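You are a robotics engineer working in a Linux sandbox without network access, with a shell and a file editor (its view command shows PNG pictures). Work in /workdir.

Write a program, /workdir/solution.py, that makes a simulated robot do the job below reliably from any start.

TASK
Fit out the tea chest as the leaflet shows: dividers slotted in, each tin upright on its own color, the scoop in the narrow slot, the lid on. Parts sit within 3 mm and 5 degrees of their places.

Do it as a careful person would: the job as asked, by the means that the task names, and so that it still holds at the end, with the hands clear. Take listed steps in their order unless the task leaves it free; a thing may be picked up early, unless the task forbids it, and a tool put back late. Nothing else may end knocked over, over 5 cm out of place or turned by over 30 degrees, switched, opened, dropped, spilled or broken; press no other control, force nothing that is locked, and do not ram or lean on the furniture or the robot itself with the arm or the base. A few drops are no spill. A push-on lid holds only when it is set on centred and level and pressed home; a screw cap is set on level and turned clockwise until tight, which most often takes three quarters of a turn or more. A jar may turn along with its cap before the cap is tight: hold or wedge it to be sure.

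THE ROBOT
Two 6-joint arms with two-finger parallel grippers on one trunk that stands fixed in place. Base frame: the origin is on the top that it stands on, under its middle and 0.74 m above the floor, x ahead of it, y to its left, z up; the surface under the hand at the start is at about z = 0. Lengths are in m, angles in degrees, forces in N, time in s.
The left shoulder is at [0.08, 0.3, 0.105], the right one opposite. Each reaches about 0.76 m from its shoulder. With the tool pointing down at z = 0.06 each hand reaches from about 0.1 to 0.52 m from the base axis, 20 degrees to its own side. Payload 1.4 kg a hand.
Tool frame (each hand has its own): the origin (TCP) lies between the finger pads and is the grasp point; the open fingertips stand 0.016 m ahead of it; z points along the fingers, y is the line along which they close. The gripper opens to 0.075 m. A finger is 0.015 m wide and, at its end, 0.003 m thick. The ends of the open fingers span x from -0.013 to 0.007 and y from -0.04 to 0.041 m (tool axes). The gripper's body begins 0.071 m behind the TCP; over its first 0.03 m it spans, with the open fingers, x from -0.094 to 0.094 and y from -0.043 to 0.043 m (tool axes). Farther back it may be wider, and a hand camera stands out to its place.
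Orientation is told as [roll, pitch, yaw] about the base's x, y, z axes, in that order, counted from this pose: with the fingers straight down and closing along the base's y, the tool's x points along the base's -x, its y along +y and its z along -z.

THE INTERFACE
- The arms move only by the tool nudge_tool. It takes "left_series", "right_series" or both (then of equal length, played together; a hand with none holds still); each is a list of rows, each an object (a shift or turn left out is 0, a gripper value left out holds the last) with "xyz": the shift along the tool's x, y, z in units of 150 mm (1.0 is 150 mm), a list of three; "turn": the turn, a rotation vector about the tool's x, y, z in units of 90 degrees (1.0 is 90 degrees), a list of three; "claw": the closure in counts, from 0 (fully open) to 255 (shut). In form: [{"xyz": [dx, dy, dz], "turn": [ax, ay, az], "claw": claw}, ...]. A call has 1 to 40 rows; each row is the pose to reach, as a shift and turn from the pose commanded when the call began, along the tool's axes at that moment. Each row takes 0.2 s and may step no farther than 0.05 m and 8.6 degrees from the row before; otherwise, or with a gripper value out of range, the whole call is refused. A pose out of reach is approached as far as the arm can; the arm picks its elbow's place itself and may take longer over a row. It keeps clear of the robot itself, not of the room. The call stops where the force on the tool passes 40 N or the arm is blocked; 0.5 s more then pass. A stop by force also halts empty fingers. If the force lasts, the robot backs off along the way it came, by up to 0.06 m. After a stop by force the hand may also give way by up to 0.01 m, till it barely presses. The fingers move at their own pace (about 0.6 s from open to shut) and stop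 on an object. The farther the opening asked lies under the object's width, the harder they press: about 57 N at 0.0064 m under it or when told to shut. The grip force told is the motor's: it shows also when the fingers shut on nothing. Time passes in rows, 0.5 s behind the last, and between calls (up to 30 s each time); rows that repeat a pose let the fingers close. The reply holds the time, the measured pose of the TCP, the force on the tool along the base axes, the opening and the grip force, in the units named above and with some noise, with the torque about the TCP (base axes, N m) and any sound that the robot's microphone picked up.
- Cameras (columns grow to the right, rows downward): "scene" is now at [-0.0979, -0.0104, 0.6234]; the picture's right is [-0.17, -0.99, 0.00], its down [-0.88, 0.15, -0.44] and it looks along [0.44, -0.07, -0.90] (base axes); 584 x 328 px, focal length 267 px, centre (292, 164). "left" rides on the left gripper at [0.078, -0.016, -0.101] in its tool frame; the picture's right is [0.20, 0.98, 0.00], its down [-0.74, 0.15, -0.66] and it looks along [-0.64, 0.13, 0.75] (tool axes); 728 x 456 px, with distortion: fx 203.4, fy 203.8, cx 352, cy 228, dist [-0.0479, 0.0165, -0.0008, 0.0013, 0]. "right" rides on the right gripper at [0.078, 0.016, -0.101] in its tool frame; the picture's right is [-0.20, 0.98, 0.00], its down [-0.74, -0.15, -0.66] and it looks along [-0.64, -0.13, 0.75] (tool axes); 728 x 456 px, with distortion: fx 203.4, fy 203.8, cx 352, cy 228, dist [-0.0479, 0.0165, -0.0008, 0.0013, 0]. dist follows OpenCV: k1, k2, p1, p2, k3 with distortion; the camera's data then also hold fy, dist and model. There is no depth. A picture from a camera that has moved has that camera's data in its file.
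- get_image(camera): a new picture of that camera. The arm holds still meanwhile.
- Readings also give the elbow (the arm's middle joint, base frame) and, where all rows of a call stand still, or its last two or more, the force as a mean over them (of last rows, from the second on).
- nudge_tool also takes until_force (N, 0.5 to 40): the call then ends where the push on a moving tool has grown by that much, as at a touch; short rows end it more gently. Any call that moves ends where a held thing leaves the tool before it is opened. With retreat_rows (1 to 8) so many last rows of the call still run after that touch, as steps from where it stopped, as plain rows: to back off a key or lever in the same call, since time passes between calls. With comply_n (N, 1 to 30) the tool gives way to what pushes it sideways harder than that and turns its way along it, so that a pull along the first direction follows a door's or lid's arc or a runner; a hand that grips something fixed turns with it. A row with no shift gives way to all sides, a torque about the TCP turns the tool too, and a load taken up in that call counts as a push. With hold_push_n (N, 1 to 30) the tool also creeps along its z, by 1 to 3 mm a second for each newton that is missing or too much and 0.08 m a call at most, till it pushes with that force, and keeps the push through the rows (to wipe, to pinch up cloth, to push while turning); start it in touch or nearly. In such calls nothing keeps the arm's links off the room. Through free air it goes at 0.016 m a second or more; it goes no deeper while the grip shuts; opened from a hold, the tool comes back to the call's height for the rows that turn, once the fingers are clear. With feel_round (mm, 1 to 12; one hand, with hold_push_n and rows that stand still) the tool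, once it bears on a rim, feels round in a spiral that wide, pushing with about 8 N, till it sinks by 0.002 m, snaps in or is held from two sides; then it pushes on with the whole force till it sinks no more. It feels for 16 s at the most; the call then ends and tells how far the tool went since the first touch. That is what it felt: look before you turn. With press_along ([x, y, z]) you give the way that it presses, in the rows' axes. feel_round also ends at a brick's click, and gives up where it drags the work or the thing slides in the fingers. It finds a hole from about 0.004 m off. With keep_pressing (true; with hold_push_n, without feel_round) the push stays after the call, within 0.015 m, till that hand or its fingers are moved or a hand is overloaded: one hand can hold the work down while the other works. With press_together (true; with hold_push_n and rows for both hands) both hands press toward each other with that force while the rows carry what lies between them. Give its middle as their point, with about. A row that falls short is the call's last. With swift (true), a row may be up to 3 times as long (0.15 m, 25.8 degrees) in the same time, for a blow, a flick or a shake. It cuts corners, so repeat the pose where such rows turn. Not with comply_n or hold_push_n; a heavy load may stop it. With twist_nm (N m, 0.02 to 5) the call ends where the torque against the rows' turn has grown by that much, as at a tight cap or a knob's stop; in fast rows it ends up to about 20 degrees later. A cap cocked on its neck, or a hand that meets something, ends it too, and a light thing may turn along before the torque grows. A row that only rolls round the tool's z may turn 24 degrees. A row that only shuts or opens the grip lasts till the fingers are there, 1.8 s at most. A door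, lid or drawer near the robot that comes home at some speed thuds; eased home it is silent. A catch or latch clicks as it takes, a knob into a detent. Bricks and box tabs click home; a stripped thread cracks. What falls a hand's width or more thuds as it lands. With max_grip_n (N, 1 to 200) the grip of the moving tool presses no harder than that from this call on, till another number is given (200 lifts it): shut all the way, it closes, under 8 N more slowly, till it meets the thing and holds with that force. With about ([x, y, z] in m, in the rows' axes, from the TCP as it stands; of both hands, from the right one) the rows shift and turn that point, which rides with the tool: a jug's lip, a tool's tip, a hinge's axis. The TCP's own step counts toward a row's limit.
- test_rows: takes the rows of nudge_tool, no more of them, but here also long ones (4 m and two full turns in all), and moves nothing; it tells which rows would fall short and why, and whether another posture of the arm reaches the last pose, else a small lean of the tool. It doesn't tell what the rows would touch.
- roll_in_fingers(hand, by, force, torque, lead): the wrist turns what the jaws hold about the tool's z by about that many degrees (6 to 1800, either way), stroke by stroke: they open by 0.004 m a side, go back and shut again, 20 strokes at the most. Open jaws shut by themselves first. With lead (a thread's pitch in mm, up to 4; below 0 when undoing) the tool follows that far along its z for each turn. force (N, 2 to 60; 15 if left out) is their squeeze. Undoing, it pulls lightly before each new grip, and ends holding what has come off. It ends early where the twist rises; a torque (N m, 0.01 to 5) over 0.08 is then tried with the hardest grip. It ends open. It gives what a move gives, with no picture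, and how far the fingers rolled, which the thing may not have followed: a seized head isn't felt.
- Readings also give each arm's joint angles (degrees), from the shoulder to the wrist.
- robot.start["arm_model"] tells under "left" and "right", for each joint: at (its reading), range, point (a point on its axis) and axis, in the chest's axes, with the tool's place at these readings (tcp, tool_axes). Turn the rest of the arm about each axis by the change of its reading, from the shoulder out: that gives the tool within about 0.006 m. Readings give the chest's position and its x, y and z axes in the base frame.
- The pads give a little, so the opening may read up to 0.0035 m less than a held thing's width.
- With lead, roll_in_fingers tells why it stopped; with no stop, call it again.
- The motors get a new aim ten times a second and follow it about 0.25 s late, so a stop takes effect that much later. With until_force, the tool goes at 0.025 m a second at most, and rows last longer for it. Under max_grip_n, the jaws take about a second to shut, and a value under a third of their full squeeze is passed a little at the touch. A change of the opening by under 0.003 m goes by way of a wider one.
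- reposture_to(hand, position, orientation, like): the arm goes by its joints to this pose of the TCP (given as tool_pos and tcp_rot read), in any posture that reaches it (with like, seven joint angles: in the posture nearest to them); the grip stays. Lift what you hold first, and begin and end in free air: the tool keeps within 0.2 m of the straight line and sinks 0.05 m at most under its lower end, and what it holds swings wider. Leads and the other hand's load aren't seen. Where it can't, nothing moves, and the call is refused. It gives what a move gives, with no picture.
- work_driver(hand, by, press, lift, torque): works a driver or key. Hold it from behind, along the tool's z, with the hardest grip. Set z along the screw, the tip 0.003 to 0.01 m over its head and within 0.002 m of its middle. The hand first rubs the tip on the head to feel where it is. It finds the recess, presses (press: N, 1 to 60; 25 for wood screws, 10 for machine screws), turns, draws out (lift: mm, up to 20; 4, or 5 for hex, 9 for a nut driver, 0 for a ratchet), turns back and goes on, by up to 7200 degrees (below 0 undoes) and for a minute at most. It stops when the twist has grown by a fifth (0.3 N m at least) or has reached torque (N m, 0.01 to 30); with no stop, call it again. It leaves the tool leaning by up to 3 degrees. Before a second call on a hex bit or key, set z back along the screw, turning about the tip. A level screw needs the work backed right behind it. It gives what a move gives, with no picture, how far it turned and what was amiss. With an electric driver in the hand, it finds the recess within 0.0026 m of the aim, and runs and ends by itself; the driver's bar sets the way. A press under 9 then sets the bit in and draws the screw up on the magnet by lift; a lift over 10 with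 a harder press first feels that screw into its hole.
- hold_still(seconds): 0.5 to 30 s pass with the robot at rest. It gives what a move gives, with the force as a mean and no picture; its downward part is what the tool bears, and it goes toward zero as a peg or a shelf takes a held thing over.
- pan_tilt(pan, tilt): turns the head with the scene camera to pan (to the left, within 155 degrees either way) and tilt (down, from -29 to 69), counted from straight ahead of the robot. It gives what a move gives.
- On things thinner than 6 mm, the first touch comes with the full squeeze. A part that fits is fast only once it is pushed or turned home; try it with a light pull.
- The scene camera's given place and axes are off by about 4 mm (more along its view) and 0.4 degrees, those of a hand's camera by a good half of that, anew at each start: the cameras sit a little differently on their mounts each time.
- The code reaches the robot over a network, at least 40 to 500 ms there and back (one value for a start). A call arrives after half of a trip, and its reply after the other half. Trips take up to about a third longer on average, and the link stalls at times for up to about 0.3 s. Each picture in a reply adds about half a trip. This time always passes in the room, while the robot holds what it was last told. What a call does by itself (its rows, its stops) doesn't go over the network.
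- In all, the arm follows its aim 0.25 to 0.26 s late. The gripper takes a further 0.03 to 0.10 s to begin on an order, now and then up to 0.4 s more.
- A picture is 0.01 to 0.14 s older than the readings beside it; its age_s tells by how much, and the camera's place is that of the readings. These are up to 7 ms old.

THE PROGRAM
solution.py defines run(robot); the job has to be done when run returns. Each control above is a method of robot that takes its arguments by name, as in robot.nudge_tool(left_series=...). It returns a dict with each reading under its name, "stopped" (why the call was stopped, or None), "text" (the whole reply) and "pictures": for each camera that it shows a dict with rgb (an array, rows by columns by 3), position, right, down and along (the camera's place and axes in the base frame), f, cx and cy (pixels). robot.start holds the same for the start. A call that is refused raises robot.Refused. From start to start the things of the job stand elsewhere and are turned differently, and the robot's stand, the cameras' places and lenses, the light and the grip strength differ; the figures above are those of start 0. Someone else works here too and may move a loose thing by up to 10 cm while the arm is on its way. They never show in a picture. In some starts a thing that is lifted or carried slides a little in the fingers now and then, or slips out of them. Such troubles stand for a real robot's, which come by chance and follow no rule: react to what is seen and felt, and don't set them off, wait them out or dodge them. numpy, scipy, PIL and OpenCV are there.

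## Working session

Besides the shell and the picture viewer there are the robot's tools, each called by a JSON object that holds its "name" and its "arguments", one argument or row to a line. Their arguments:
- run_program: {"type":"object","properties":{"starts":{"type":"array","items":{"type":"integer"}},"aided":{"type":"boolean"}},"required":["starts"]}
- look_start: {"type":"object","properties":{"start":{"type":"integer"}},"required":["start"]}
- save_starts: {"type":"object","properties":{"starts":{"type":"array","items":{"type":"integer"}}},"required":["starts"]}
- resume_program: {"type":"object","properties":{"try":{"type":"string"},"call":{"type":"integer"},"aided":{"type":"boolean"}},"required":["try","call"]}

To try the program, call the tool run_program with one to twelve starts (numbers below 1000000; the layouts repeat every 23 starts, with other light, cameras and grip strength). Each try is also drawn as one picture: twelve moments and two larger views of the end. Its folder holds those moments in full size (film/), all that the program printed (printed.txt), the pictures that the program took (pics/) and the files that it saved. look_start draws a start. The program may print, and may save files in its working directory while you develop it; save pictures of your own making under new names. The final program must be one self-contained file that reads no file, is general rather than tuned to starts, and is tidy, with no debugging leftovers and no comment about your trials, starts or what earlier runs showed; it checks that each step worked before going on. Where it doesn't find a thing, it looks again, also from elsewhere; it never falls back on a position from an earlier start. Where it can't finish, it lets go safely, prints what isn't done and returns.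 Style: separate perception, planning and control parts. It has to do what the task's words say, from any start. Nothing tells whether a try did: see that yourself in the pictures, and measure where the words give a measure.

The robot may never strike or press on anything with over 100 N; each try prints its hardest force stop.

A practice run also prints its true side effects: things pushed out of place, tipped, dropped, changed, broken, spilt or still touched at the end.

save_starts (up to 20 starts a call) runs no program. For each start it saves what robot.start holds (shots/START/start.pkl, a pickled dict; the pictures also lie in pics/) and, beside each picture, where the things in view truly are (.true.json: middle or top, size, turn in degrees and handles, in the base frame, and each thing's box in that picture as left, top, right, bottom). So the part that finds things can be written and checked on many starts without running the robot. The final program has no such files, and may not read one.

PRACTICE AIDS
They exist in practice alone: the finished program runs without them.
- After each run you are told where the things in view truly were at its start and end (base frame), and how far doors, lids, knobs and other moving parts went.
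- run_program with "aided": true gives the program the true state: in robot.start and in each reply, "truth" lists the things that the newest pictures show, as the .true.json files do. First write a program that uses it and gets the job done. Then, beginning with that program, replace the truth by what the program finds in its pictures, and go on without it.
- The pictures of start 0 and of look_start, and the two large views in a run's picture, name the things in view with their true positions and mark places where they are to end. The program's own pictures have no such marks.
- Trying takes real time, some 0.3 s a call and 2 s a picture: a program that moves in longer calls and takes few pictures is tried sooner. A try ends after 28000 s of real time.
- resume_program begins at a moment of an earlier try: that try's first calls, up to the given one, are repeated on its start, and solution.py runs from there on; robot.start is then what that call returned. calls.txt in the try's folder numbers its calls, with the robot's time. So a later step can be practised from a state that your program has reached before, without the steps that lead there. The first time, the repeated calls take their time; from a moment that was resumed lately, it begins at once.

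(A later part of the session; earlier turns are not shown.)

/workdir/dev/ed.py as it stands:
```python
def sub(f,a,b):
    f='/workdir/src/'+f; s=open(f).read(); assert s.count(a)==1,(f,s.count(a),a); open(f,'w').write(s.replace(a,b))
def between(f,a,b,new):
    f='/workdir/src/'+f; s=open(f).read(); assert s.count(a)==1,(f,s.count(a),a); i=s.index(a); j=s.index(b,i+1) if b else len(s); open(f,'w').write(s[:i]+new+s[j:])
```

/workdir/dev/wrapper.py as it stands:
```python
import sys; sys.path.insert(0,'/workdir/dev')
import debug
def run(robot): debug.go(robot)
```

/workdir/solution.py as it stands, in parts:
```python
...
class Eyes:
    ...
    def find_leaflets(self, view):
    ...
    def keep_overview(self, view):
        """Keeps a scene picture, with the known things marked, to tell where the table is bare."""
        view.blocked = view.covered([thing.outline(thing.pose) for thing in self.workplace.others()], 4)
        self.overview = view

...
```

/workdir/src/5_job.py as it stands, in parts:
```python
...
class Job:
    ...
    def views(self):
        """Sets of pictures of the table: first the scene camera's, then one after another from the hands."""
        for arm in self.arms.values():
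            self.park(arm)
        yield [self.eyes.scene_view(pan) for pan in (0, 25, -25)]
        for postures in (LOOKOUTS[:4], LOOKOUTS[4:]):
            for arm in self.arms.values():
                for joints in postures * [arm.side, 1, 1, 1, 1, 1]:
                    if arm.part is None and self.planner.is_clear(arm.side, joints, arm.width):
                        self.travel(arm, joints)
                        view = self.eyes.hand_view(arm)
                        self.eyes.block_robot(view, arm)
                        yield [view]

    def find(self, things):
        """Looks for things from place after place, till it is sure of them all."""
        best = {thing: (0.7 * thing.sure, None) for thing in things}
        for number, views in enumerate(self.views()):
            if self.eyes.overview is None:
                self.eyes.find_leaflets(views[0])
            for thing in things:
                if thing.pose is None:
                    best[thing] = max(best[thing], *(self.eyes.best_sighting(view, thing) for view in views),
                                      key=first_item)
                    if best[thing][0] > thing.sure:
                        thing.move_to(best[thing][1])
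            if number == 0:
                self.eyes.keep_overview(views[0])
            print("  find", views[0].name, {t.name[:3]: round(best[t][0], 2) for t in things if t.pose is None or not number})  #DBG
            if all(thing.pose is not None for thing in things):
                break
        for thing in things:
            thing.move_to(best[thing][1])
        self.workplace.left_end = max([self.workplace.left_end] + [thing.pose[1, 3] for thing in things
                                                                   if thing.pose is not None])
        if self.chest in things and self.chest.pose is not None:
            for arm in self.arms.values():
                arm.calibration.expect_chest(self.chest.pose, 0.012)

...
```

{"name": "run_program", "arguments": {
  "starts": [300,301,302,303,304,305,306,307,308,309,310,311]
}}

```text
start 300: the program ran to its end; ended at 698 s after 359 calls; force stops 0; side effects: none; picture: runs/052_start300/film.png
truly, at the start (base frame, m): tea chest middle [0.378, 0.193, 0.023], turned -163.0 degrees; long divider middle [0.2, -0.03, 0.027], turned -83.0 degrees; short divider middle [0.164, -0.035, 0.027], turned -83.0 degrees; short divider middle [0.128, -0.039, 0.027], turned -83.0 degrees; red tea tin middle [0.193, 0.261, 0.03], turned -175.0 degrees; green tea tin middle [0.379, 0.578, 0.03], turned 77.0 degrees; blue tea tin middle [0.342, 0.44, 0.03], turned -100.0 degrees; yellow tea tin middle [0.599, 0.603, 0.03], turned -95.0 degrees; purple tea tin middle [0.218, 0.432, 0.03], turned -173.0 degrees; black tea tin middle [0.439, 0.371, 0.03], turned 112.0 degrees; tea scoop middle [0.134, 0.517, 0.009], turned 4.0 degrees; tea chest lid middle [0.491, -0.091, 0.032],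 turned -90.0 degrees; candelabra arm middle [0.349, -0.416, 0.051], turned 0.0 degrees; candelabra arm middle [0.349, -0.463, 0.051], turned 0.0 degrees; small tier middle [0.255, 0.71, 0.017], turned -90.0 degrees; candelabra arm middle [0.349, -0.51, 0.051], turned 0.0 degrees
truly, at the end (base frame, m): tea chest middle [0.379, 0.191, 0.023], turned -163.0 degrees; tea chest lid middle [0.38, 0.192, 0.07], turned 17.0 degrees

start 301: the program ran to its end; ended at 701 s after 308 calls; force stops 0; side effects: none; picture: runs/052_start301/film.png
truly, at the start (base frame, m): tea chest middle [0.301, -0.272, 0.023], turned 6.0 degrees; long divider middle [0.221, -0.479, 0.027], turned -102.0 degrees; short divider middle [0.186, -0.471, 0.027], turned -102.0 degrees; short divider middle [0.151, -0.464, 0.027], turned -102.0 degrees; red tea tin middle [0.078, -0.075, 0.03], turned 157.0 degrees; green tea tin middle [0.313, -0.038, 0.03], turned -91.0 degrees; blue tea tin middle [0.522, 0.077, 0.03], turned 152.0 degrees; yellow tea tin middle [0.454, -0.053, 0.03], turned 106.0 degrees; purple tea tin middle [0.202, 0.062, 0.03], turned -4.0 degrees; black tea tin middle [0.131, -0.162, 0.03], turned -162.0 degrees; tea scoop middle [0.27, -0.116, 0.009], turned -166.0 degrees; tea chest lid middle [0.407, -0.564, 0.032], turned -84.0 degrees; large tier middle [0.42, 0.22, 0.017], turned -90.0 degrees; medium tier middle [0.44, 0.385, 0.017], turned -90.0 degrees; crown middle [0.275, 0.315, 0.011], turned -90.0 degrees; small tier middle [0.255, 0.21, 0.017], turned -90.0 degrees
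truly, at the end (base frame, m): tea chest middle [0.301, -0.27, 0.023], turned 7.0 degrees; long divider middle [0.299, -0.248, 0.027], turned 7.0 degrees; short divider middle [0.27, -0.252, 0.027], turned 97.0 degrees; short divider middle [0.327, -0.245, 0.027], turned 97.0 degrees; green tea tin middle [0.295, -0.22, 0.038], turned -159.0 degrees; blue tea tin middle [0.352, -0.214, 0.038], turned 52.0 degrees; yellow tea tin middle [0.245, -0.283, 0.038], turned 52.0 degrees; purple tea tin middle [0.303, -0.277, 0.038], turned -13.0 degrees; black tea tin middle [0.359, -0.27, 0.038], turned 144.0 degrees; tea scoop middle [0.307, -0.328, 0.017], turned 6.0 degrees; tea chest lid middle [0.301, -0.271, 0.07], turned 7.0 degrees

start 302: the program ran to its end; ended at 625 s after 291 calls; force stops 0; side effects: none; picture: runs/052_start302/film.png
truly, at the start (base frame, m): tea chest middle [0.232, -0.177, 0.023], turned 107.0 degrees; long divider middle [0.225, -0.432, 0.027], turned -124.0 degrees; short divider middle [0.195, -0.412, 0.027], turned -124.0 degrees; short divider middle [0.165, -0.391, 0.027], turned -124.0 degrees; red tea tin middle [0.424, -0.193, 0.03], turned 46.0 degrees; green tea tin middle [0.439, -0.111, 0.03], turned -178.0 degrees; blue tea tin middle [0.267, 0.0, 0.03], turned 43.0 degrees; yellow tea tin middle [0.418, 0.175, 0.03], turned 69.0 degrees; purple tea tin middle [0.372, 0.091, 0.03], turned 124.0 degrees; black tea tin middle [0.189, -0.019, 0.03], turned 175.0 degrees; tea scoop middle [0.092, 0.088, 0.009], turned 2.0 degrees; tea chest lid middle [0.439, -0.53, 0.032], turned -151.0 degrees; large tier middle [0.42, 0.32, 0.017], turned -90.0 degrees; small tier middle [0.255, 0.31,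 0.017], turned -90.0 degrees; divider rest middle [0.195, -0.412, 0.01], turned -124.0 degrees; crown middle [0.275, 0.415, 0.011], turned -90.0 degrees
truly, at the end (base frame, m): tea chest middle [0.233, -0.177, 0.023], turned 107.0 degrees; long divider middle [0.211, -0.183, 0.027], turned 107.0 degrees; short divider middle [0.22, -0.21, 0.027], turned -163.0 degrees; short divider middle [0.203, -0.156, 0.027], turned 17.0 degrees; red tea tin middle [0.2, -0.245, 0.038], turned 3.0 degrees; green tea tin middle [0.183, -0.191, 0.038], turned 124.0 degrees; blue tea tin middle [0.169, -0.136, 0.038], turned -45.0 degrees; yellow tea tin middle [0.256, -0.228, 0.038], turned -50.0 degrees; purple tea tin middle [0.239, -0.175, 0.038], turned 141.0 degrees; black tea tin middle [0.222, -0.12, 0.038], turned 162.0 degrees; tea chest lid middle [0.234, -0.177, 0.07], turned -73.0 degrees

start 303: the program ran to its end; ended at 651 s after 307 calls; force stops 0; side effects: none; picture: runs/052_start303/film.png
truly, at the start (base frame, m): tea chest middle [0.333, 0.134, 0.023], turned -67.0 degrees; long divider middle [0.228, -0.149, 0.027], turned -62.0 degrees; short divider middle [0.196, -0.166, 0.027], turned -62.0 degrees; short divider middle [0.165, -0.183, 0.027], turned -62.0 degrees; red tea tin middle [0.415, 0.348, 0.03], turned -58.0 degrees; green tea tin middle [0.609, 0.429, 0.03], turned 130.0 degrees; blue tea tin middle [0.068, 0.098, 0.03], turned -91.0 degrees; yellow tea tin middle [0.187, 0.435, 0.03], turned -153.0 degrees; purple tea tin middle [0.15, 0.165, 0.03], turned -46.0 degrees; black tea tin middle [0.372, -0.079, 0.03], turned -105.0 degrees; tea scoop middle [0.298, 0.385, 0.009], turned -49.0 degrees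; tea chest lid middle [0.416, -0.255, 0.032], turned -86.0 degrees; candelabra arm middle [0.349, -0.516, 0.051], turned 0.0 degrees; leaflet middle [0.612, 0.126, 0.133], turned -88.0 degrees; divider rest middle [0.196, -0.166, 0.01], turned -62.0 degrees; candelabra arm middle [0.349, -0.563, 0.051], turned 0.0 degrees
truly, at the end (base frame, m): tea chest middle [0.336, 0.136, 0.023], turned -67.0 degrees; tea chest lid middle [0.335, 0.137, 0.07], turned -67.0 degrees

start 304: the program ran to its end; ended at 562 s after 290 calls; force stops 0; side effects: none; picture: runs/052_start304/film.png
truly, at the start (base frame, m): tea chest middle [0.275, 0.008, 0.023], turned 172.0 degrees; long divider middle [0.246, -0.233, 0.027], turned -98.0 degrees; short divider middle [0.21, -0.228, 0.027], turned -98.0 degrees; short divider middle [0.175, -0.223, 0.027], turned -98.0 degrees; red tea tin middle [0.404, 0.284, 0.03], turned 77.0 degrees; green tea tin middle [0.496, 0.354, 0.03], turned 1.0 degrees; blue tea tin middle [0.437, -0.026, 0.03], turned 153.0 degrees; yellow tea tin middle [0.527, 0.282, 0.03], turned -6.0 degrees; purple tea tin middle [0.356, 0.181, 0.03], turned -25.0 degrees; black tea tin middle [0.158, 0.183, 0.03], turned 100.0 degrees; tea scoop middle [0.25, 0.207, 0.009], turned -71.0 degrees; tea chest lid middle [0.406, -0.251, 0.032], turned -89.0 degrees; divider rest middle [0.21, -0.228, 0.01], turned -98.0 degrees; large tier middle [0.42, 0.52, 0.017], turned -90.0 degrees; small tier middle [0.255, 0.51, 0.017], turned -90.0 degrees; candelabra arm middle [0.349, -0.616, 0.051], turned 0.0 degrees
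truly, at the end (base frame, m): tea chest middle [0.275, 0.009, 0.023], turned 172.0 degrees; long divider middle [0.272, -0.013, 0.027], turned 172.0 degrees; short divider middle [0.301, -0.017, 0.027], turned -98.0 degrees; short divider middle [0.244, -0.009, 0.027], turned -98.0 degrees; red tea tin middle [0.325, -0.047, 0.038], turned 24.0 degrees; green tea tin middle [0.268, -0.04, 0.038], turned -66.0 degrees; blue tea tin middle [0.211, -0.033, 0.038], turned 160.0 degrees; yellow tea tin middle [0.332, 0.009, 0.038], turned -14.0 degrees; purple tea tin middle [0.276, 0.017, 0.038], turned -78.0 degrees; black tea tin middle [0.219, 0.024, 0.038], turned 17.0 degrees; tea scoop middle [0.283, 0.067, 0.017], turned 172.0 degrees; tea chest lid middle [0.276, 0.01, 0.07], turned -8.0 degrees

start 305: the program ran to its end; ended at 757 s after 323 calls; force stops 0; side effects: none; picture: runs/052_start305/film.png
truly, at the start (base frame, m): tea chest middle [0.296, -0.174, 0.023], turned -100.0 degrees; long divider middle [0.284, -0.458, 0.027], turned -54.0 degrees; short divider middle [0.254, -0.479, 0.027], turned -54.0 degrees; short divider middle [0.225, -0.5, 0.027], turned -54.0 degrees; red tea tin middle [0.356, 0.025, 0.03], turned -106.0 degrees; green tea tin middle [0.513, 0.118, 0.03], turned -136.0 degrees; blue tea tin middle [0.103, -0.078, 0.03], turned 104.0 degrees; yellow tea tin middle [0.423, 0.124, 0.03], turned 57.0 degrees; purple tea tin middle [0.443, -0.041, 0.03], turned -94.0 degrees; black tea tin middle [0.256, 0.009, 0.03], turned -23.0 degrees; tea scoop middle [0.073, 0.105, 0.009], turned 26.0 degrees; tea chest lid middle [0.485, -0.531, 0.032], turned -35.0 degrees; large tier middle [0.42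, 0.32, 0.017], turned -90.0 degrees; small tier middle [0.255, 0.31, 0.017], turned -90.0 degrees; crown middle [0.275, 0.415, 0.011], turned -90.0 degrees; medium tier middle [0.44, 0.485, 0.017], turned -90.0 degrees
truly, at the end (base frame, m): tea chest middle [0.296, -0.172, 0.023], turned -100.0 degrees; long divider middle [0.317, -0.175, 0.027], turned 80.0 degrees; short divider middle [0.322, -0.147, 0.027], turned -10.0 degrees; red tea tin middle [0.355, -0.124, 0.038], turned 140.0 degrees; green tea tin middle [0.346, -0.18, 0.038], turned 137.0 degrees; blue tea tin middle [0.336, -0.237, 0.038], turned 64.0 degrees; yellow tea tin middle [0.298, -0.113, 0.038], turned 33.0 degrees; purple tea tin middle [0.288, -0.17, 0.038], turned 107.0 degrees; tea scoop middle [0.239, -0.162, 0.017], turned -100.0 degrees; tea chest lid middle [0.295, -0.171, 0.07], turned 80.0 degrees

start 306: the program ran to its end; ended at 680 s after 274 calls; force stops 0; side effects: none; picture: runs/052_start306/film.png
truly, at the start (base frame, m): tea chest middle [0.271, 0.125, 0.023], turned -88.0 degrees; long divider middle [0.197, -0.093, 0.027], turned -100.0 degrees; short divider middle [0.162, -0.086, 0.027], turned -100.0 degrees; short divider middle [0.126, -0.08, 0.027], turned -100.0 degrees; red tea tin middle [0.436, 0.175, 0.03], turned -142.0 degrees; green tea tin middle [0.386, 0.415, 0.03], turned 73.0 degrees; blue tea tin middle [0.424, 0.033, 0.03], turned 11.0 degrees; yellow tea tin middle [0.394, 0.288, 0.03], turned -10.0 degrees; purple tea tin middle [0.46, 0.469, 0.03], turned -21.0 degrees; black tea tin middle [0.31, 0.362, 0.03], turned -111.0 degrees; tea scoop middle [0.23, 0.382, 0.009], turned 91.0 degrees; tea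 chest lid middle [0.401, -0.165, 0.032], turned -90.0 degrees; candelabra arm middle [0.349, -0.516, 0.051], turned 0.0 degrees; leaflet middle [0.619, 0.12, 0.133], turned -90.0 degrees; candelabra arm middle [0.349, -0.563, 0.051], turned 0.0 degrees; candelabra arm middle [0.349, -0.61, 0.051], turned 0.0 degrees
truly, at the end (base frame, m): tea chest middle [0.273, 0.125, 0.023], turned -87.0 degrees; long divider middle [0.295, 0.126, 0.027], turned -87.0 degrees; short divider middle [0.293, 0.154, 0.027], turned 3.0 degrees; short divider middle [0.296, 0.098, 0.027], turned 3.0 degrees; red tea tin middle [0.321, 0.184, 0.038], turned 116.0 degrees; green tea tin middle [0.324, 0.128, 0.038], turned -14.0 degrees; blue tea tin middle [0.325, 0.071, 0.038], turned 90.0 degrees; yellow tea tin middle [0.263, 0.182, 0.038], turned 23.0 degrees; purple tea tin middle [0.266, 0.124, 0.038], turned -48.0 degrees; black tea tin middle [0.269, 0.067, 0.038], turned 102.0 degrees; tea scoop middle [0.215, 0.122, 0.017], turned -87.0 degrees; tea chest lid middle [0.272, 0.125, 0.07], turned -87.0 degrees

start 307: the program ran to its end; ended at 730 s after 340 calls; force stops 0; side effects: none; picture: runs/052_start307/film.png
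truly, at the start (base frame, m): tea chest middle [0.261, -0.021, 0.023], turned 83.0 degrees; long divider middle [0.247, -0.229, 0.027], turned -94.0 degrees; short divider middle [0.211, -0.227, 0.027], turned -94.0 degrees; short divider middle [0.175, -0.224, 0.027], turned -94.0 degrees; red tea tin middle [0.424, 0.084, 0.03], turned -6.0 degrees; green tea tin middle [0.392, 0.223, 0.03], turned 75.0 degrees; blue tea tin middle [0.445, -0.11, 0.03], turned -131.0 degrees; yellow tea tin middle [0.207, 0.186, 0.03], turned 43.0 degrees; purple tea tin middle [0.477, 0.357, 0.03], turned 39.0 degrees; black tea tin middle [0.359, 0.387, 0.03], turned -110.0 degrees; tea scoop middle [0.208, 0.311, 0.009], turned 33.0 degrees; tea chest lid middle [0.435, -0.335, 0.032], turned 65.0 degrees; divider rest middle [0.211, -0.227, 0.01], turned -94.0 degrees; large tier middle [0.42, 0.52, 0.017], turned -90.0 degrees; small tier middle [0.255, 0.51, 0.017], turned -90.0 degrees; candelabra arm middle [0.349, -0.616, 0.051], turned 0.0 degrees
truly, at the end (base frame, m): tea chest middle [0.262, -0.021, 0.023], turned 84.0 degrees; long divider middle [0.24, -0.018, 0.027], turned -96.0 degrees; short divider middle [0.237, -0.046, 0.027], turned 173.0 degrees; short divider middle [0.243, 0.01, 0.027], turned 174.0 degrees; red tea tin middle [0.206, -0.073, 0.038], turned -28.0 degrees; green tea tin middle [0.212, -0.016, 0.038], turned -50.0 degrees; blue tea tin middle [0.218, 0.041, 0.038], turned -112.0 degrees; yellow tea tin middle [0.263, -0.076, 0.038], turned -8.0 degrees; purple tea tin middle [0.27, -0.023, 0.038], turned -27.0 degrees; black tea tin middle [0.275, 0.036, 0.038], turned -161.0 degrees; tea scoop middle [0.321, -0.027, 0.017], turned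 84.0 degrees; tea chest lid middle [0.263, -0.021, 0.07], turned 84.0 degrees

start 308: the program ran to its end; ended at 1018 s after 445 calls; force stops 0; side effects: none; picture: runs/052_start308/film.png
truly, at the start (base frame, m): tea chest middle [0.254, 0.184, 0.023], turned 11.0 degrees; long divider middle [0.303, -0.063, 0.027], turned -118.0 degrees; short divider middle [0.271, -0.046, 0.027], turned -118.0 degrees; short divider middle [0.24, -0.028, 0.027], turned -118.0 degrees; red tea tin middle [0.185, 0.375, 0.03], turned -148.0 degrees; green tea tin middle [0.378, 0.426, 0.03], turned 89.0 degrees; blue tea tin middle [0.451, 0.54, 0.03], turned -3.0 degrees; yellow tea tin middle [0.271, 0.398, 0.03], turned -16.0 degrees; purple tea tin middle [0.221, 0.562, 0.03], turned 143.0 degrees; black tea tin middle [0.629, 0.542, 0.03], turned -104.0 degrees; tea scoop middle [0.103, 0.463, 0.009], turned -19.0 degrees; tea chest lid middle [0.463, -0.097, 0.032], turned -4.0 degrees; candelabra arm middle [0.349, -0.416, 0.051], turned 0.0 degrees; candelabra arm middle [0.349, -0.463, 0.051], turned 0.0 degrees; small tier middle [0.255, 0.71, 0.017], turned -90.0 degrees; candelabra arm middle [0.349, -0.51, 0.051], turned 0.0 degrees
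truly, at the end (base frame, m): tea chest middle [0.255, 0.184, 0.023], turned 11.0 degrees; long divider middle [0.251, 0.206, 0.027], turned 11.0 degrees; short divider middle [0.279, 0.211, 0.027], turned -79.0 degrees; short divider middle [0.224, 0.201, 0.027], turned -79.0 degrees; red tea tin middle [0.19, 0.222, 0.038], turned -108.0 degrees; green tea tin middle [0.247, 0.234, 0.038], turned 9.0 degrees; blue tea tin middle [0.303, 0.244, 0.038], turned -67.0 degrees; yellow tea tin middle [0.201, 0.166, 0.038], turned -169.0 degrees; purple tea tin middle [0.255, 0.176, 0.038], turned -40.0 degrees; black tea tin middle [0.313, 0.19, 0.038], turned 162.0 degrees; tea scoop middle [0.267, 0.125, 0.017], turned 10.0 degrees; tea chest lid middle [0.255, 0.183, 0.07], turned 11.0 degrees

start 309: the program ran to its end; ended at 624 s after 281 calls; force stops 0; side effects: none; picture: runs/052_start309/film.png
truly, at the start (base frame, m): tea chest middle [0.29, 0.098, 0.023], turned 167.0 degrees; long divider middle [0.257, -0.138, 0.027], turned -106.0 degrees; short divider middle [0.222, -0.128, 0.027], turned -106.0 degrees; short divider middle [0.188, -0.118, 0.027], turned -106.0 degrees; red tea tin middle [0.085, 0.139, 0.03], turned 46.0 degrees; green tea tin middle [0.518, 0.468, 0.03], turned -101.0 degrees; blue tea tin middle [0.475, 0.103, 0.03], turned 89.0 degrees; yellow tea tin middle [0.182, 0.488, 0.03], turned -172.0 degrees; purple tea tin middle [0.455, 0.208, 0.03], turned 166.0 degrees; black tea tin middle [0.323, 0.389, 0.03], turned 133.0 degrees; tea scoop middle [0.219, 0.352, 0.009], turned 81.0 degrees; tea chest lid middle [0.407, -0.134, 0.032], turned -94.0 degrees; candelabra arm middle [0.349, -0.516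, 0.051], turned 0.0 degrees; divider rest middle [0.222, -0.128, 0.01], turned -106.0 degrees; leaflet middle [0.619, 0.12, 0.133], turned -90.0 degrees; candelabra arm middle [0.349, -0.563, 0.051], turned 0.0 degrees
truly, at the end (base frame, m): tea chest middle [0.288, 0.097, 0.023], turned 166.0 degrees; long divider middle [0.282, 0.076, 0.027], turned -14.0 degrees; short divider middle [0.31, 0.069, 0.027], turned -104.0 degrees; short divider middle [0.255, 0.083, 0.027], turned -104.0 degrees; red tea tin middle [0.332, 0.034, 0.038], turned -133.0 degrees; green tea tin middle [0.275, 0.049, 0.038], turned -175.0 degrees; blue tea tin middle [0.221, 0.063, 0.038], turned 30.0 degrees; yellow tea tin middle [0.345, 0.089, 0.038], turned 159.0 degrees; purple tea tin middle [0.289, 0.104, 0.038], turned -163.0 degrees; black tea tin middle [0.234, 0.118, 0.038], turned 149.0 degrees; tea scoop middle [0.302, 0.154, 0.017], turned 167.0 degrees; tea chest lid middle [0.288, 0.097, 0.07], turned -14.0 degrees

start 310: the program ran to its end; ended at 700 s after 317 calls; force stops 0; side effects: none; picture: runs/052_start310/film.png
truly, at the start (base frame, m): tea chest middle [0.384, -0.01, 0.023], turned 89.0 degrees; long divider middle [0.255, -0.186, 0.027], turned -83.0 degrees; short divider middle [0.219, -0.191, 0.027], turned -83.0 degrees; short divider middle [0.183, -0.195, 0.027], turned -83.0 degrees; red tea tin middle [0.522, 0.348, 0.03], turned -175.0 degrees; green tea tin middle [0.152, 0.201, 0.03], turned -144.0 degrees; blue tea tin middle [0.213, 0.05, 0.03], turned 110.0 degrees; yellow tea tin middle [0.43, 0.354, 0.03], turned 46.0 degrees; purple tea tin middle [0.399, 0.272, 0.03], turned 74.0 degrees;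 black tea tin middle [0.397, 0.198, 0.03], turned -101.0 degrees; tea scoop middle [0.279, 0.19, 0.009], turned -118.0 degrees; tea chest lid middle [0.478, -0.354, 0.032], turned -172.0 degrees; divider rest middle [0.219, -0.191, 0.01], turned -83.0 degrees; large tier middle [0.42, 0.52, 0.017], turned -90.0 degrees; small tier middle [0.255, 0.51, 0.017], turned -90.0 degrees; candelabra arm middle [0.349, -0.616, 0.051], turned 0.0 degrees
truly, at the end (base frame, m): tea chest middle [0.384, -0.008, 0.023], turned 89.0 degrees; long divider middle [0.362, -0.007, 0.027], turned -91.0 degrees; short divider middle [0.362, -0.036, 0.027], turned 179.0 degrees; short divider middle [0.363, 0.021, 0.027], turned 179.0 degrees; red tea tin middle [0.333, -0.065, 0.038], turned 140.0 degrees; green tea tin middle [0.334, -0.006, 0.038], turned -174.0 degrees; blue tea tin middle [0.335, 0.051, 0.038], turned 140.0 degrees; yellow tea tin middle [0.389, -0.064, 0.038], turned -14.0 degrees; purple tea tin middle [0.39, -0.008, 0.038], turned 2.0 degrees; black tea tin middle [0.391, 0.05, 0.038], turned -116.0 degrees; tea scoop middle [0.443, -0.009, 0.017], turned 89.0 degrees; tea chest lid middle [0.385, -0.009, 0.07], turned -91.0 degrees

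start 311: the program ran to its end; ended at 775 s after 350 calls; force stops 0; side effects: none; picture: runs/052_start311/film.png
truly, at the start (base frame, m): tea chest middle [0.31, 0.151, 0.023], turned -7.0 degrees; long divider middle [0.195, -0.143, 0.027], turned -113.0 degrees; short divider middle [0.162, -0.129, 0.027], turned -113.0 degrees; short divider middle [0.129, -0.115, 0.027], turned -113.0 degrees; red tea tin middle [0.396, 0.389, 0.03], turned -22.0 degrees; green tea tin middle [0.568, 0.491, 0.03], turned -41.0 degrees; blue tea tin middle [0.153, 0.14, 0.03], turned -74.0 degrees; yellow tea tin middle [0.51, 0.391, 0.03], turned 15.0 degrees; purple tea tin middle [0.226, 0.488, 0.03], turned 116.0 degrees; black tea tin middle [0.462, 0.304, 0.03], turned -136.0 degrees; tea scoop middle [0.261, 0.387, 0.009], turned -158.0 degrees; tea chest lid middle [0.404, -0.076, 0.032], turned 1.0 degrees; candelabra arm middle [0.349, -0.516, 0.051], turned 0.0 degrees; leaflet middle [0.619, 0.12, 0.133], turned -90.0 degrees; candelabra arm middle [0.349, -0.563, 0.051], turned 0.0 degrees; divider rest middle [0.162, -0.129, 0.01], turned -113.0 degrees
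truly, at the end (base frame, m): tea chest middle [0.311, 0.151, 0.023], turned -8.0 degrees; tea chest lid middle [0.31, 0.15, 0.07], turned -8.0 degrees
```

```bash
cd /workdir; cp solution.py dev/baseline_052.py; ls runs/052_start300; cat runs/052_start3*/printed.txt; ls dev/*.py | head -100 | tr '\n' ' '; head -5 runs/052_start308/calls.txt
```

```text
calls.txt
film
film.png
pics
printed.txt
solution.py
dev/baseline_041.py dev/baseline_052.py dev/bench.py dev/bench_make.py dev/cal.py dev/cal2.py dev/cal_chest.py dev/cal_finger.py dev/cal_scoop.py dev/cal_tin.py dev/cand_052.py dev/col.py dev/debug.py dev/e1.py dev/ed.py dev/exp_div.py dev/exp_drop.py dev/exp_lid.py dev/harness.py dev/kin.py dev/lib.py dev/lint.py dev/mont.py dev/ov.py dev/pf.py dev/plot.py dev/probe.py dev/scoop_views.py dev/t1.py dev/t10.py dev/t11.py dev/t12.py dev/t13.py dev/t14.py dev/t15.py dev/t16.py dev/t17.py dev/t18.py dev/t19.py dev/t2.py dev/t20.py dev/t21.py dev/t22.py dev/t22b.py dev/t23.py dev/t24.py dev/t25.py dev/t26.py dev/t27.py dev/t28.py dev/t29.py dev/t3.py dev/t30.py dev/t31.py dev/t32.py dev/t33.py dev/t34.py dev/t35.py dev/t36.py dev/t37.py dev/t38.py dev/t39.py dev/t4.py dev/t40.py dev/t41.py dev/t42.py dev/t43.py dev/t44.py dev/t45.py dev/t46.py dev/t47.py dev/t48.py dev/t49.py dev/t5.py dev/t50.py dev/t51.py dev/t52.py dev/t53.py dev/t54.py dev/t55.py dev/t56.py dev/t57.py dev/t58.py dev/t59.py dev/t6.py dev/t60.py dev/t61.py dev/t62.py dev/t63.py dev/t64.py dev/t65.py dev/t66.py dev/t7.py dev/t70.py dev/t71.py dev/t8.py dev/t80.py dev/t81.py dev/t82.py dev/t83.py 1 0.8 s reposture_to
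2 7.8 s nudge_tool
3 8.7 s reposture_to
4 16.2 s nudge_tool
5 17.6 s pan_tilt
```

View /workdir/runs/052_start308/film.png

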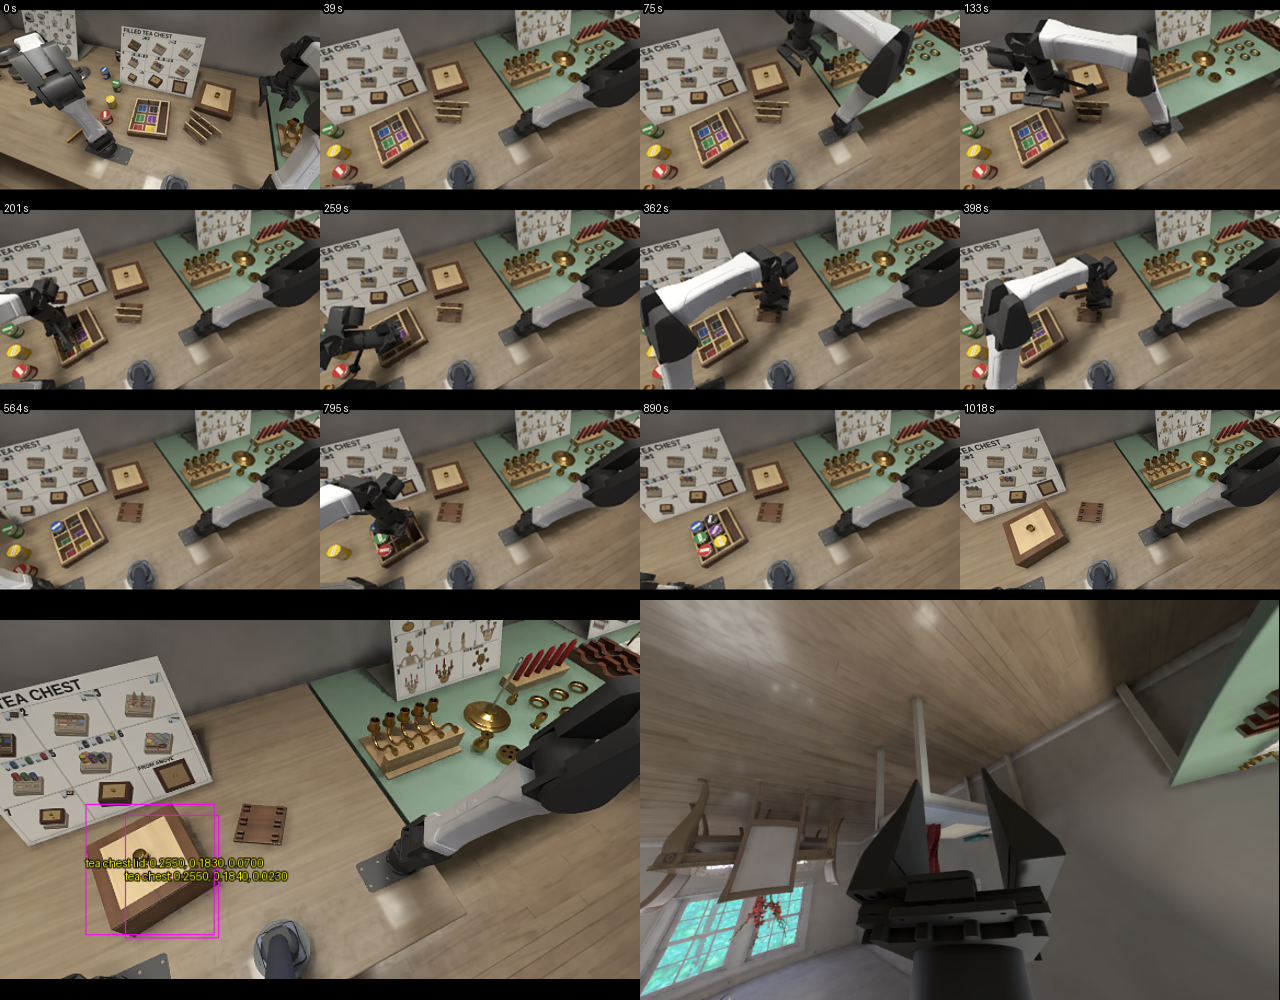

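```bash
cd /workdir/dev; cat > chk.py <<'EOF'
"""compact end truth -> errors from the seats (mm).  line: start | chest x y yaw | name x y [yaw] ..."""
import sys, numpy as np
S=dict(red=(-57,50.5),green=(0,50.5),blue=(57,50.5),yellow=(-57,-6.5),purple=(0,-6.5),black=(57,-6.5),long=(0,22),scoop=(0,-58.7),lid=(0,0))
for l in sys.stdin:
    if not l.strip(): continue
    a=l.split('|'); x,y,yaw=map(float,a[1].split()); best=None
    for dy in np.arange(-.5,.51,.25):
        t=np.radians(yaw+dy); R=np.array([[np.cos(t),np.sin(t)],[-np.sin(t),np.cos(t)]]); out=[]
        for it in a[2].split(','):
            w=it.split(); p=R@(np.array(w[1:3],float)-[x,y]); s=S.get(w[0],(28.5*np.sign(p[0]),22)); out.append((w[0],np.linalg.norm(p-s)))
        c=sum(e**2 for n,e in out if n in('long','short','lid'))+3*dy**2
        if best is None or c<best[0]: best=c,out
    print(a[0],'max %.1f'%max(e for n,e in best[1]),' '.join(f'{n[:3]} {e:.1f}' for n,e in best[1]))
EOF
python3 chk.py <<'EOF'
301|301 -270 7|long 299 -248,short 270 -252,short 327 -245,green 295 -220,blue 352 -214,yellow 245 -283,purple 303 -277,black 359 -270,scoop 307 -328,lid 301 -271
302|233 -177 107|long 211 -183,short 220 -210,short 203 -156,red 200 -245,green 183 -191,blue 169 -136,yellow 256 -228,purple 239 -175,black 222 -120,lid 234 -177
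304|275 9 172|long 272 -13,short 301 -17,short 244 -9,red 325 -47,green 268 -40,blue 211 -33,yellow 332 9,purple 276 17,black 219 24,scoop 283 67,lid 276 10
305|296 -172 -100|long 317 -175,short 322 -147,red 355 -124,green 346 -180,blue 336 -237,yellow 298 -113,purple 288 -170,scoop 239 -162,lid 295 -171
306|273 125 -87|long 295 126,short 293 154,short 296 98,red 321 184,green 324 128,blue 325 71,yellow 263 182,purple 266 124,black 269 67,scoop 215 122,lid 272 125
307|262 -21 84|long 240 -18,short 237 -46,short 243 10,red 206 -73,green 212 -16,blue 218 41,yellow 263 -76,purple 270 -23,black 275 36,scoop 321 -27,lid 263 -21
308|255 184 11|long 251 206,short 279 211,short 224 201,red 190 222,green 247 234,blue 303 244,yellow 201 166,purple 255 176,black 313 190,scoop 267 125,lid 255 183
309|288 97 166|long 282 76,short 310 69,short 255 83,red 332 34,green 275 49,blue 221 63,yellow 345 89,purple 289 104,black 234 118,scoop 302 154,lid 288 97
310|384 -8 89|long 362 -7,short 362 -36,short 363 21,red 333 -65,green 334 -6,blue 335 51,yellow 389 -64,purple 390 -8,black 391 50,scoop 443 -9,lid 385 -9
EOF
grep -c . ../runs/052_start308/calls.txt; awk '{print $4}' ../runs/052_start308/calls.txt | sort | uniq -c
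```

```text
301 max 1.3 lon 0.7 sho 0.4 sho 0.5 gre 0.2 blu 1.2 yel 0.5 pur 1.3 bla 0.8 sco 1.2 lid 1.0
302 max 1.9 lon 1.1 sho 0.7 sho 0.7 red 1.9 gre 1.9 blu 1.6 yel 1.6 pur 0.2 bla 0.8 lid 1.0
304 max 2.0 lon 0.2 sho 0.9 sho 0.3 red 2.0 gre 1.0 blu 0.5 yel 1.5 pur 1.6 bla 0.8 sco 0.2 lid 1.4
305 max 2.1 lon 1.0 sho 0.8 red 0.6 gre 0.6 blu 0.3 yel 2.1 pur 1.8 sco 0.9 lid 1.4
306 max 1.4 lon 0.2 sho 0.8 sho 0.6 red 0.8 gre 0.7 blu 1.4 yel 0.7 pur 0.8 bla 0.9 sco 0.6 lid 1.0
307 max 2.5 lon 0.6 sho 0.9 sho 0.4 red 0.9 gre 0.5 blu 0.2 yel 2.5 pur 2.0 bla 1.1 sco 0.8 lid 1.0
308 max 2.0 lon 0.4 sho 0.1 sho 1.3 red 1.1 gre 1.5 blu 1.4 yel 1.3 pur 2.0 bla 1.9 sco 1.7 lid 1.0
309 max 1.2 lon 0.7 sho 0.4 sho 0.3 red 1.2 gre 1.1 blu 1.1 yel 0.3 pur 0.9 bla 0.8 sco 0.5 lid 0.0
310 max 1.4 lon 0.6 sho 0.5 sho 0.5 red 1.0 gre 1.2 blu 1.2 yel 1.2 pur 0.5 bla 1.2 sco 0.3 lid 1.4
445
    184 get_image
    252 nudge_tool
      6 pan_tilt
      3 reposture_to
```

```bash
cd /workdir/dev; grep -n pan_tilt ../runs/052_start308/calls.txt; ls ../runs/052_start308/pics | grep png | wc -l; ls ../runs/052_start308/pics | grep scene; cat mont.py | head -20
```

```text
5:5 17.6 s pan_tilt
7:7 19.1 s pan_tilt
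9:9 20.9 s pan_tilt
148:148 375.0 s pan_tilt
150:150 376.5 s pan_tilt
152:152 378.3 s pan_tilt
187
000_scene.json
000_scene.png
008_scene.json
008_scene.png
010_scene.json
010_scene.png
012_scene.json
012_scene.png
178_scene.json
178_scene.png
180_scene.json
180_scene.png
182_scene.json
182_scene.png
import cv2,numpy as np,sys,glob
def mont(files,out,cols=3,scale=0.75,flip=True):
    ims=[]
    for f in files:
        im=cv2.imread(f)
        if flip and 'scene' not in f: im=im[::-1,::-1].copy()
        im=cv2.resize(im,(int(728*scale),int(456*scale)),interpolation=cv2.INTER_AREA)
        cv2.putText(im,f.split('/')[-1][:-4],(4,16),0,0.5,(0,255,255),1); ims.append(im)
    while len(ims)%cols: ims.append(np.zeros_like(ims[0]))
    cv2.imwrite(out,np.vstack([np.hstack(ims[i:i+cols]) for i in range(0,len(ims),cols)]))
if __name__=='__main__':
    d=sys.argv[1]; a,b=int(sys.argv[2]),int(sys.argv[3])
    fs=[f for f in sorted(glob.glob(d+'/pics/*.png')) if a<=int(f.split('/')[-1].split('_')[0])<=b]
    mont(fs,sys.argv[4],int(sys.argv[5]) if len(sys.argv)>5 else 3,float(sys.argv[6]) if len(sys.argv)>6 else 0.75)
```

```bash
cd /workdir/dev; python3 mont.py ../runs/052_start308 140 205 ../view/a.png 5 0.45; ls ../runs/052_start308/pics | grep png | sed -n 55,90p | tr '\n' ' '
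```

```text
158_left.png 161_left.png 163_left.png 165_left.png 169_left.png 171_left.png 178_scene.png 180_scene.png 182_scene.png 185_left.png 187_left.png 191_left.png 194_left.png 196_left.png 198_left.png 201_left.png 203_left.png 205_left.png 207_left.png 212_left.png 214_left.png 216_left.png 219_left.png 223_left.png 225_left.png 227_left.png 229_left.png 231_left.png 233_left.png 237_left.png 239_left.png 241_left.png 244_left.png 247_left.png 249_left.png 252_left.png 
```

View /workdir/view/a.png

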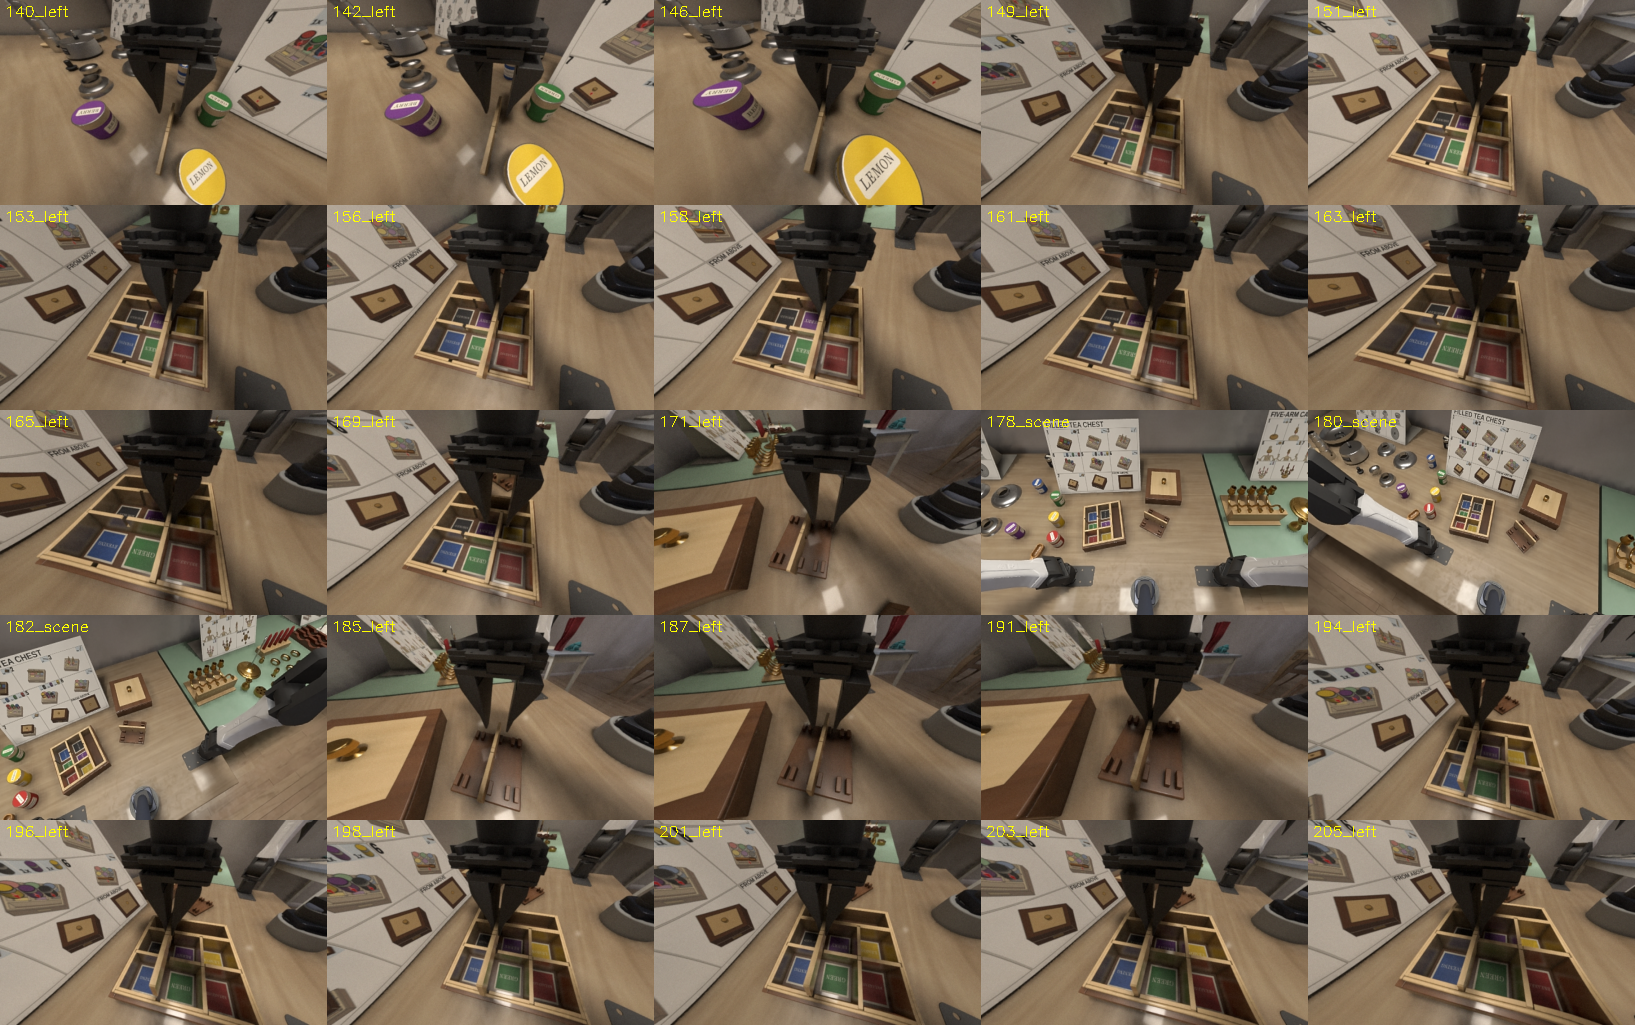

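```bash
cd /workdir/dev; cat > /tmp/e.py <<'EOF'
from ed import *
f='5_job.py'
sub(f,'for pan in (0, 25, -25)]','for pan in (25, -25, 0)]')
sub(f,'self.eyes.find_leaflets(views[0])','self.eyes.find_leaflets(views[-1])')
sub(f,'self.eyes.keep_overview(views[0])','self.eyes.keep_overview(views[-1])')
EOF
PYTHONPATH=.:$PYTHONPATH python3 /tmp/e.py; cp wrapper.py ../solution.py
```

```text
(no output)
```

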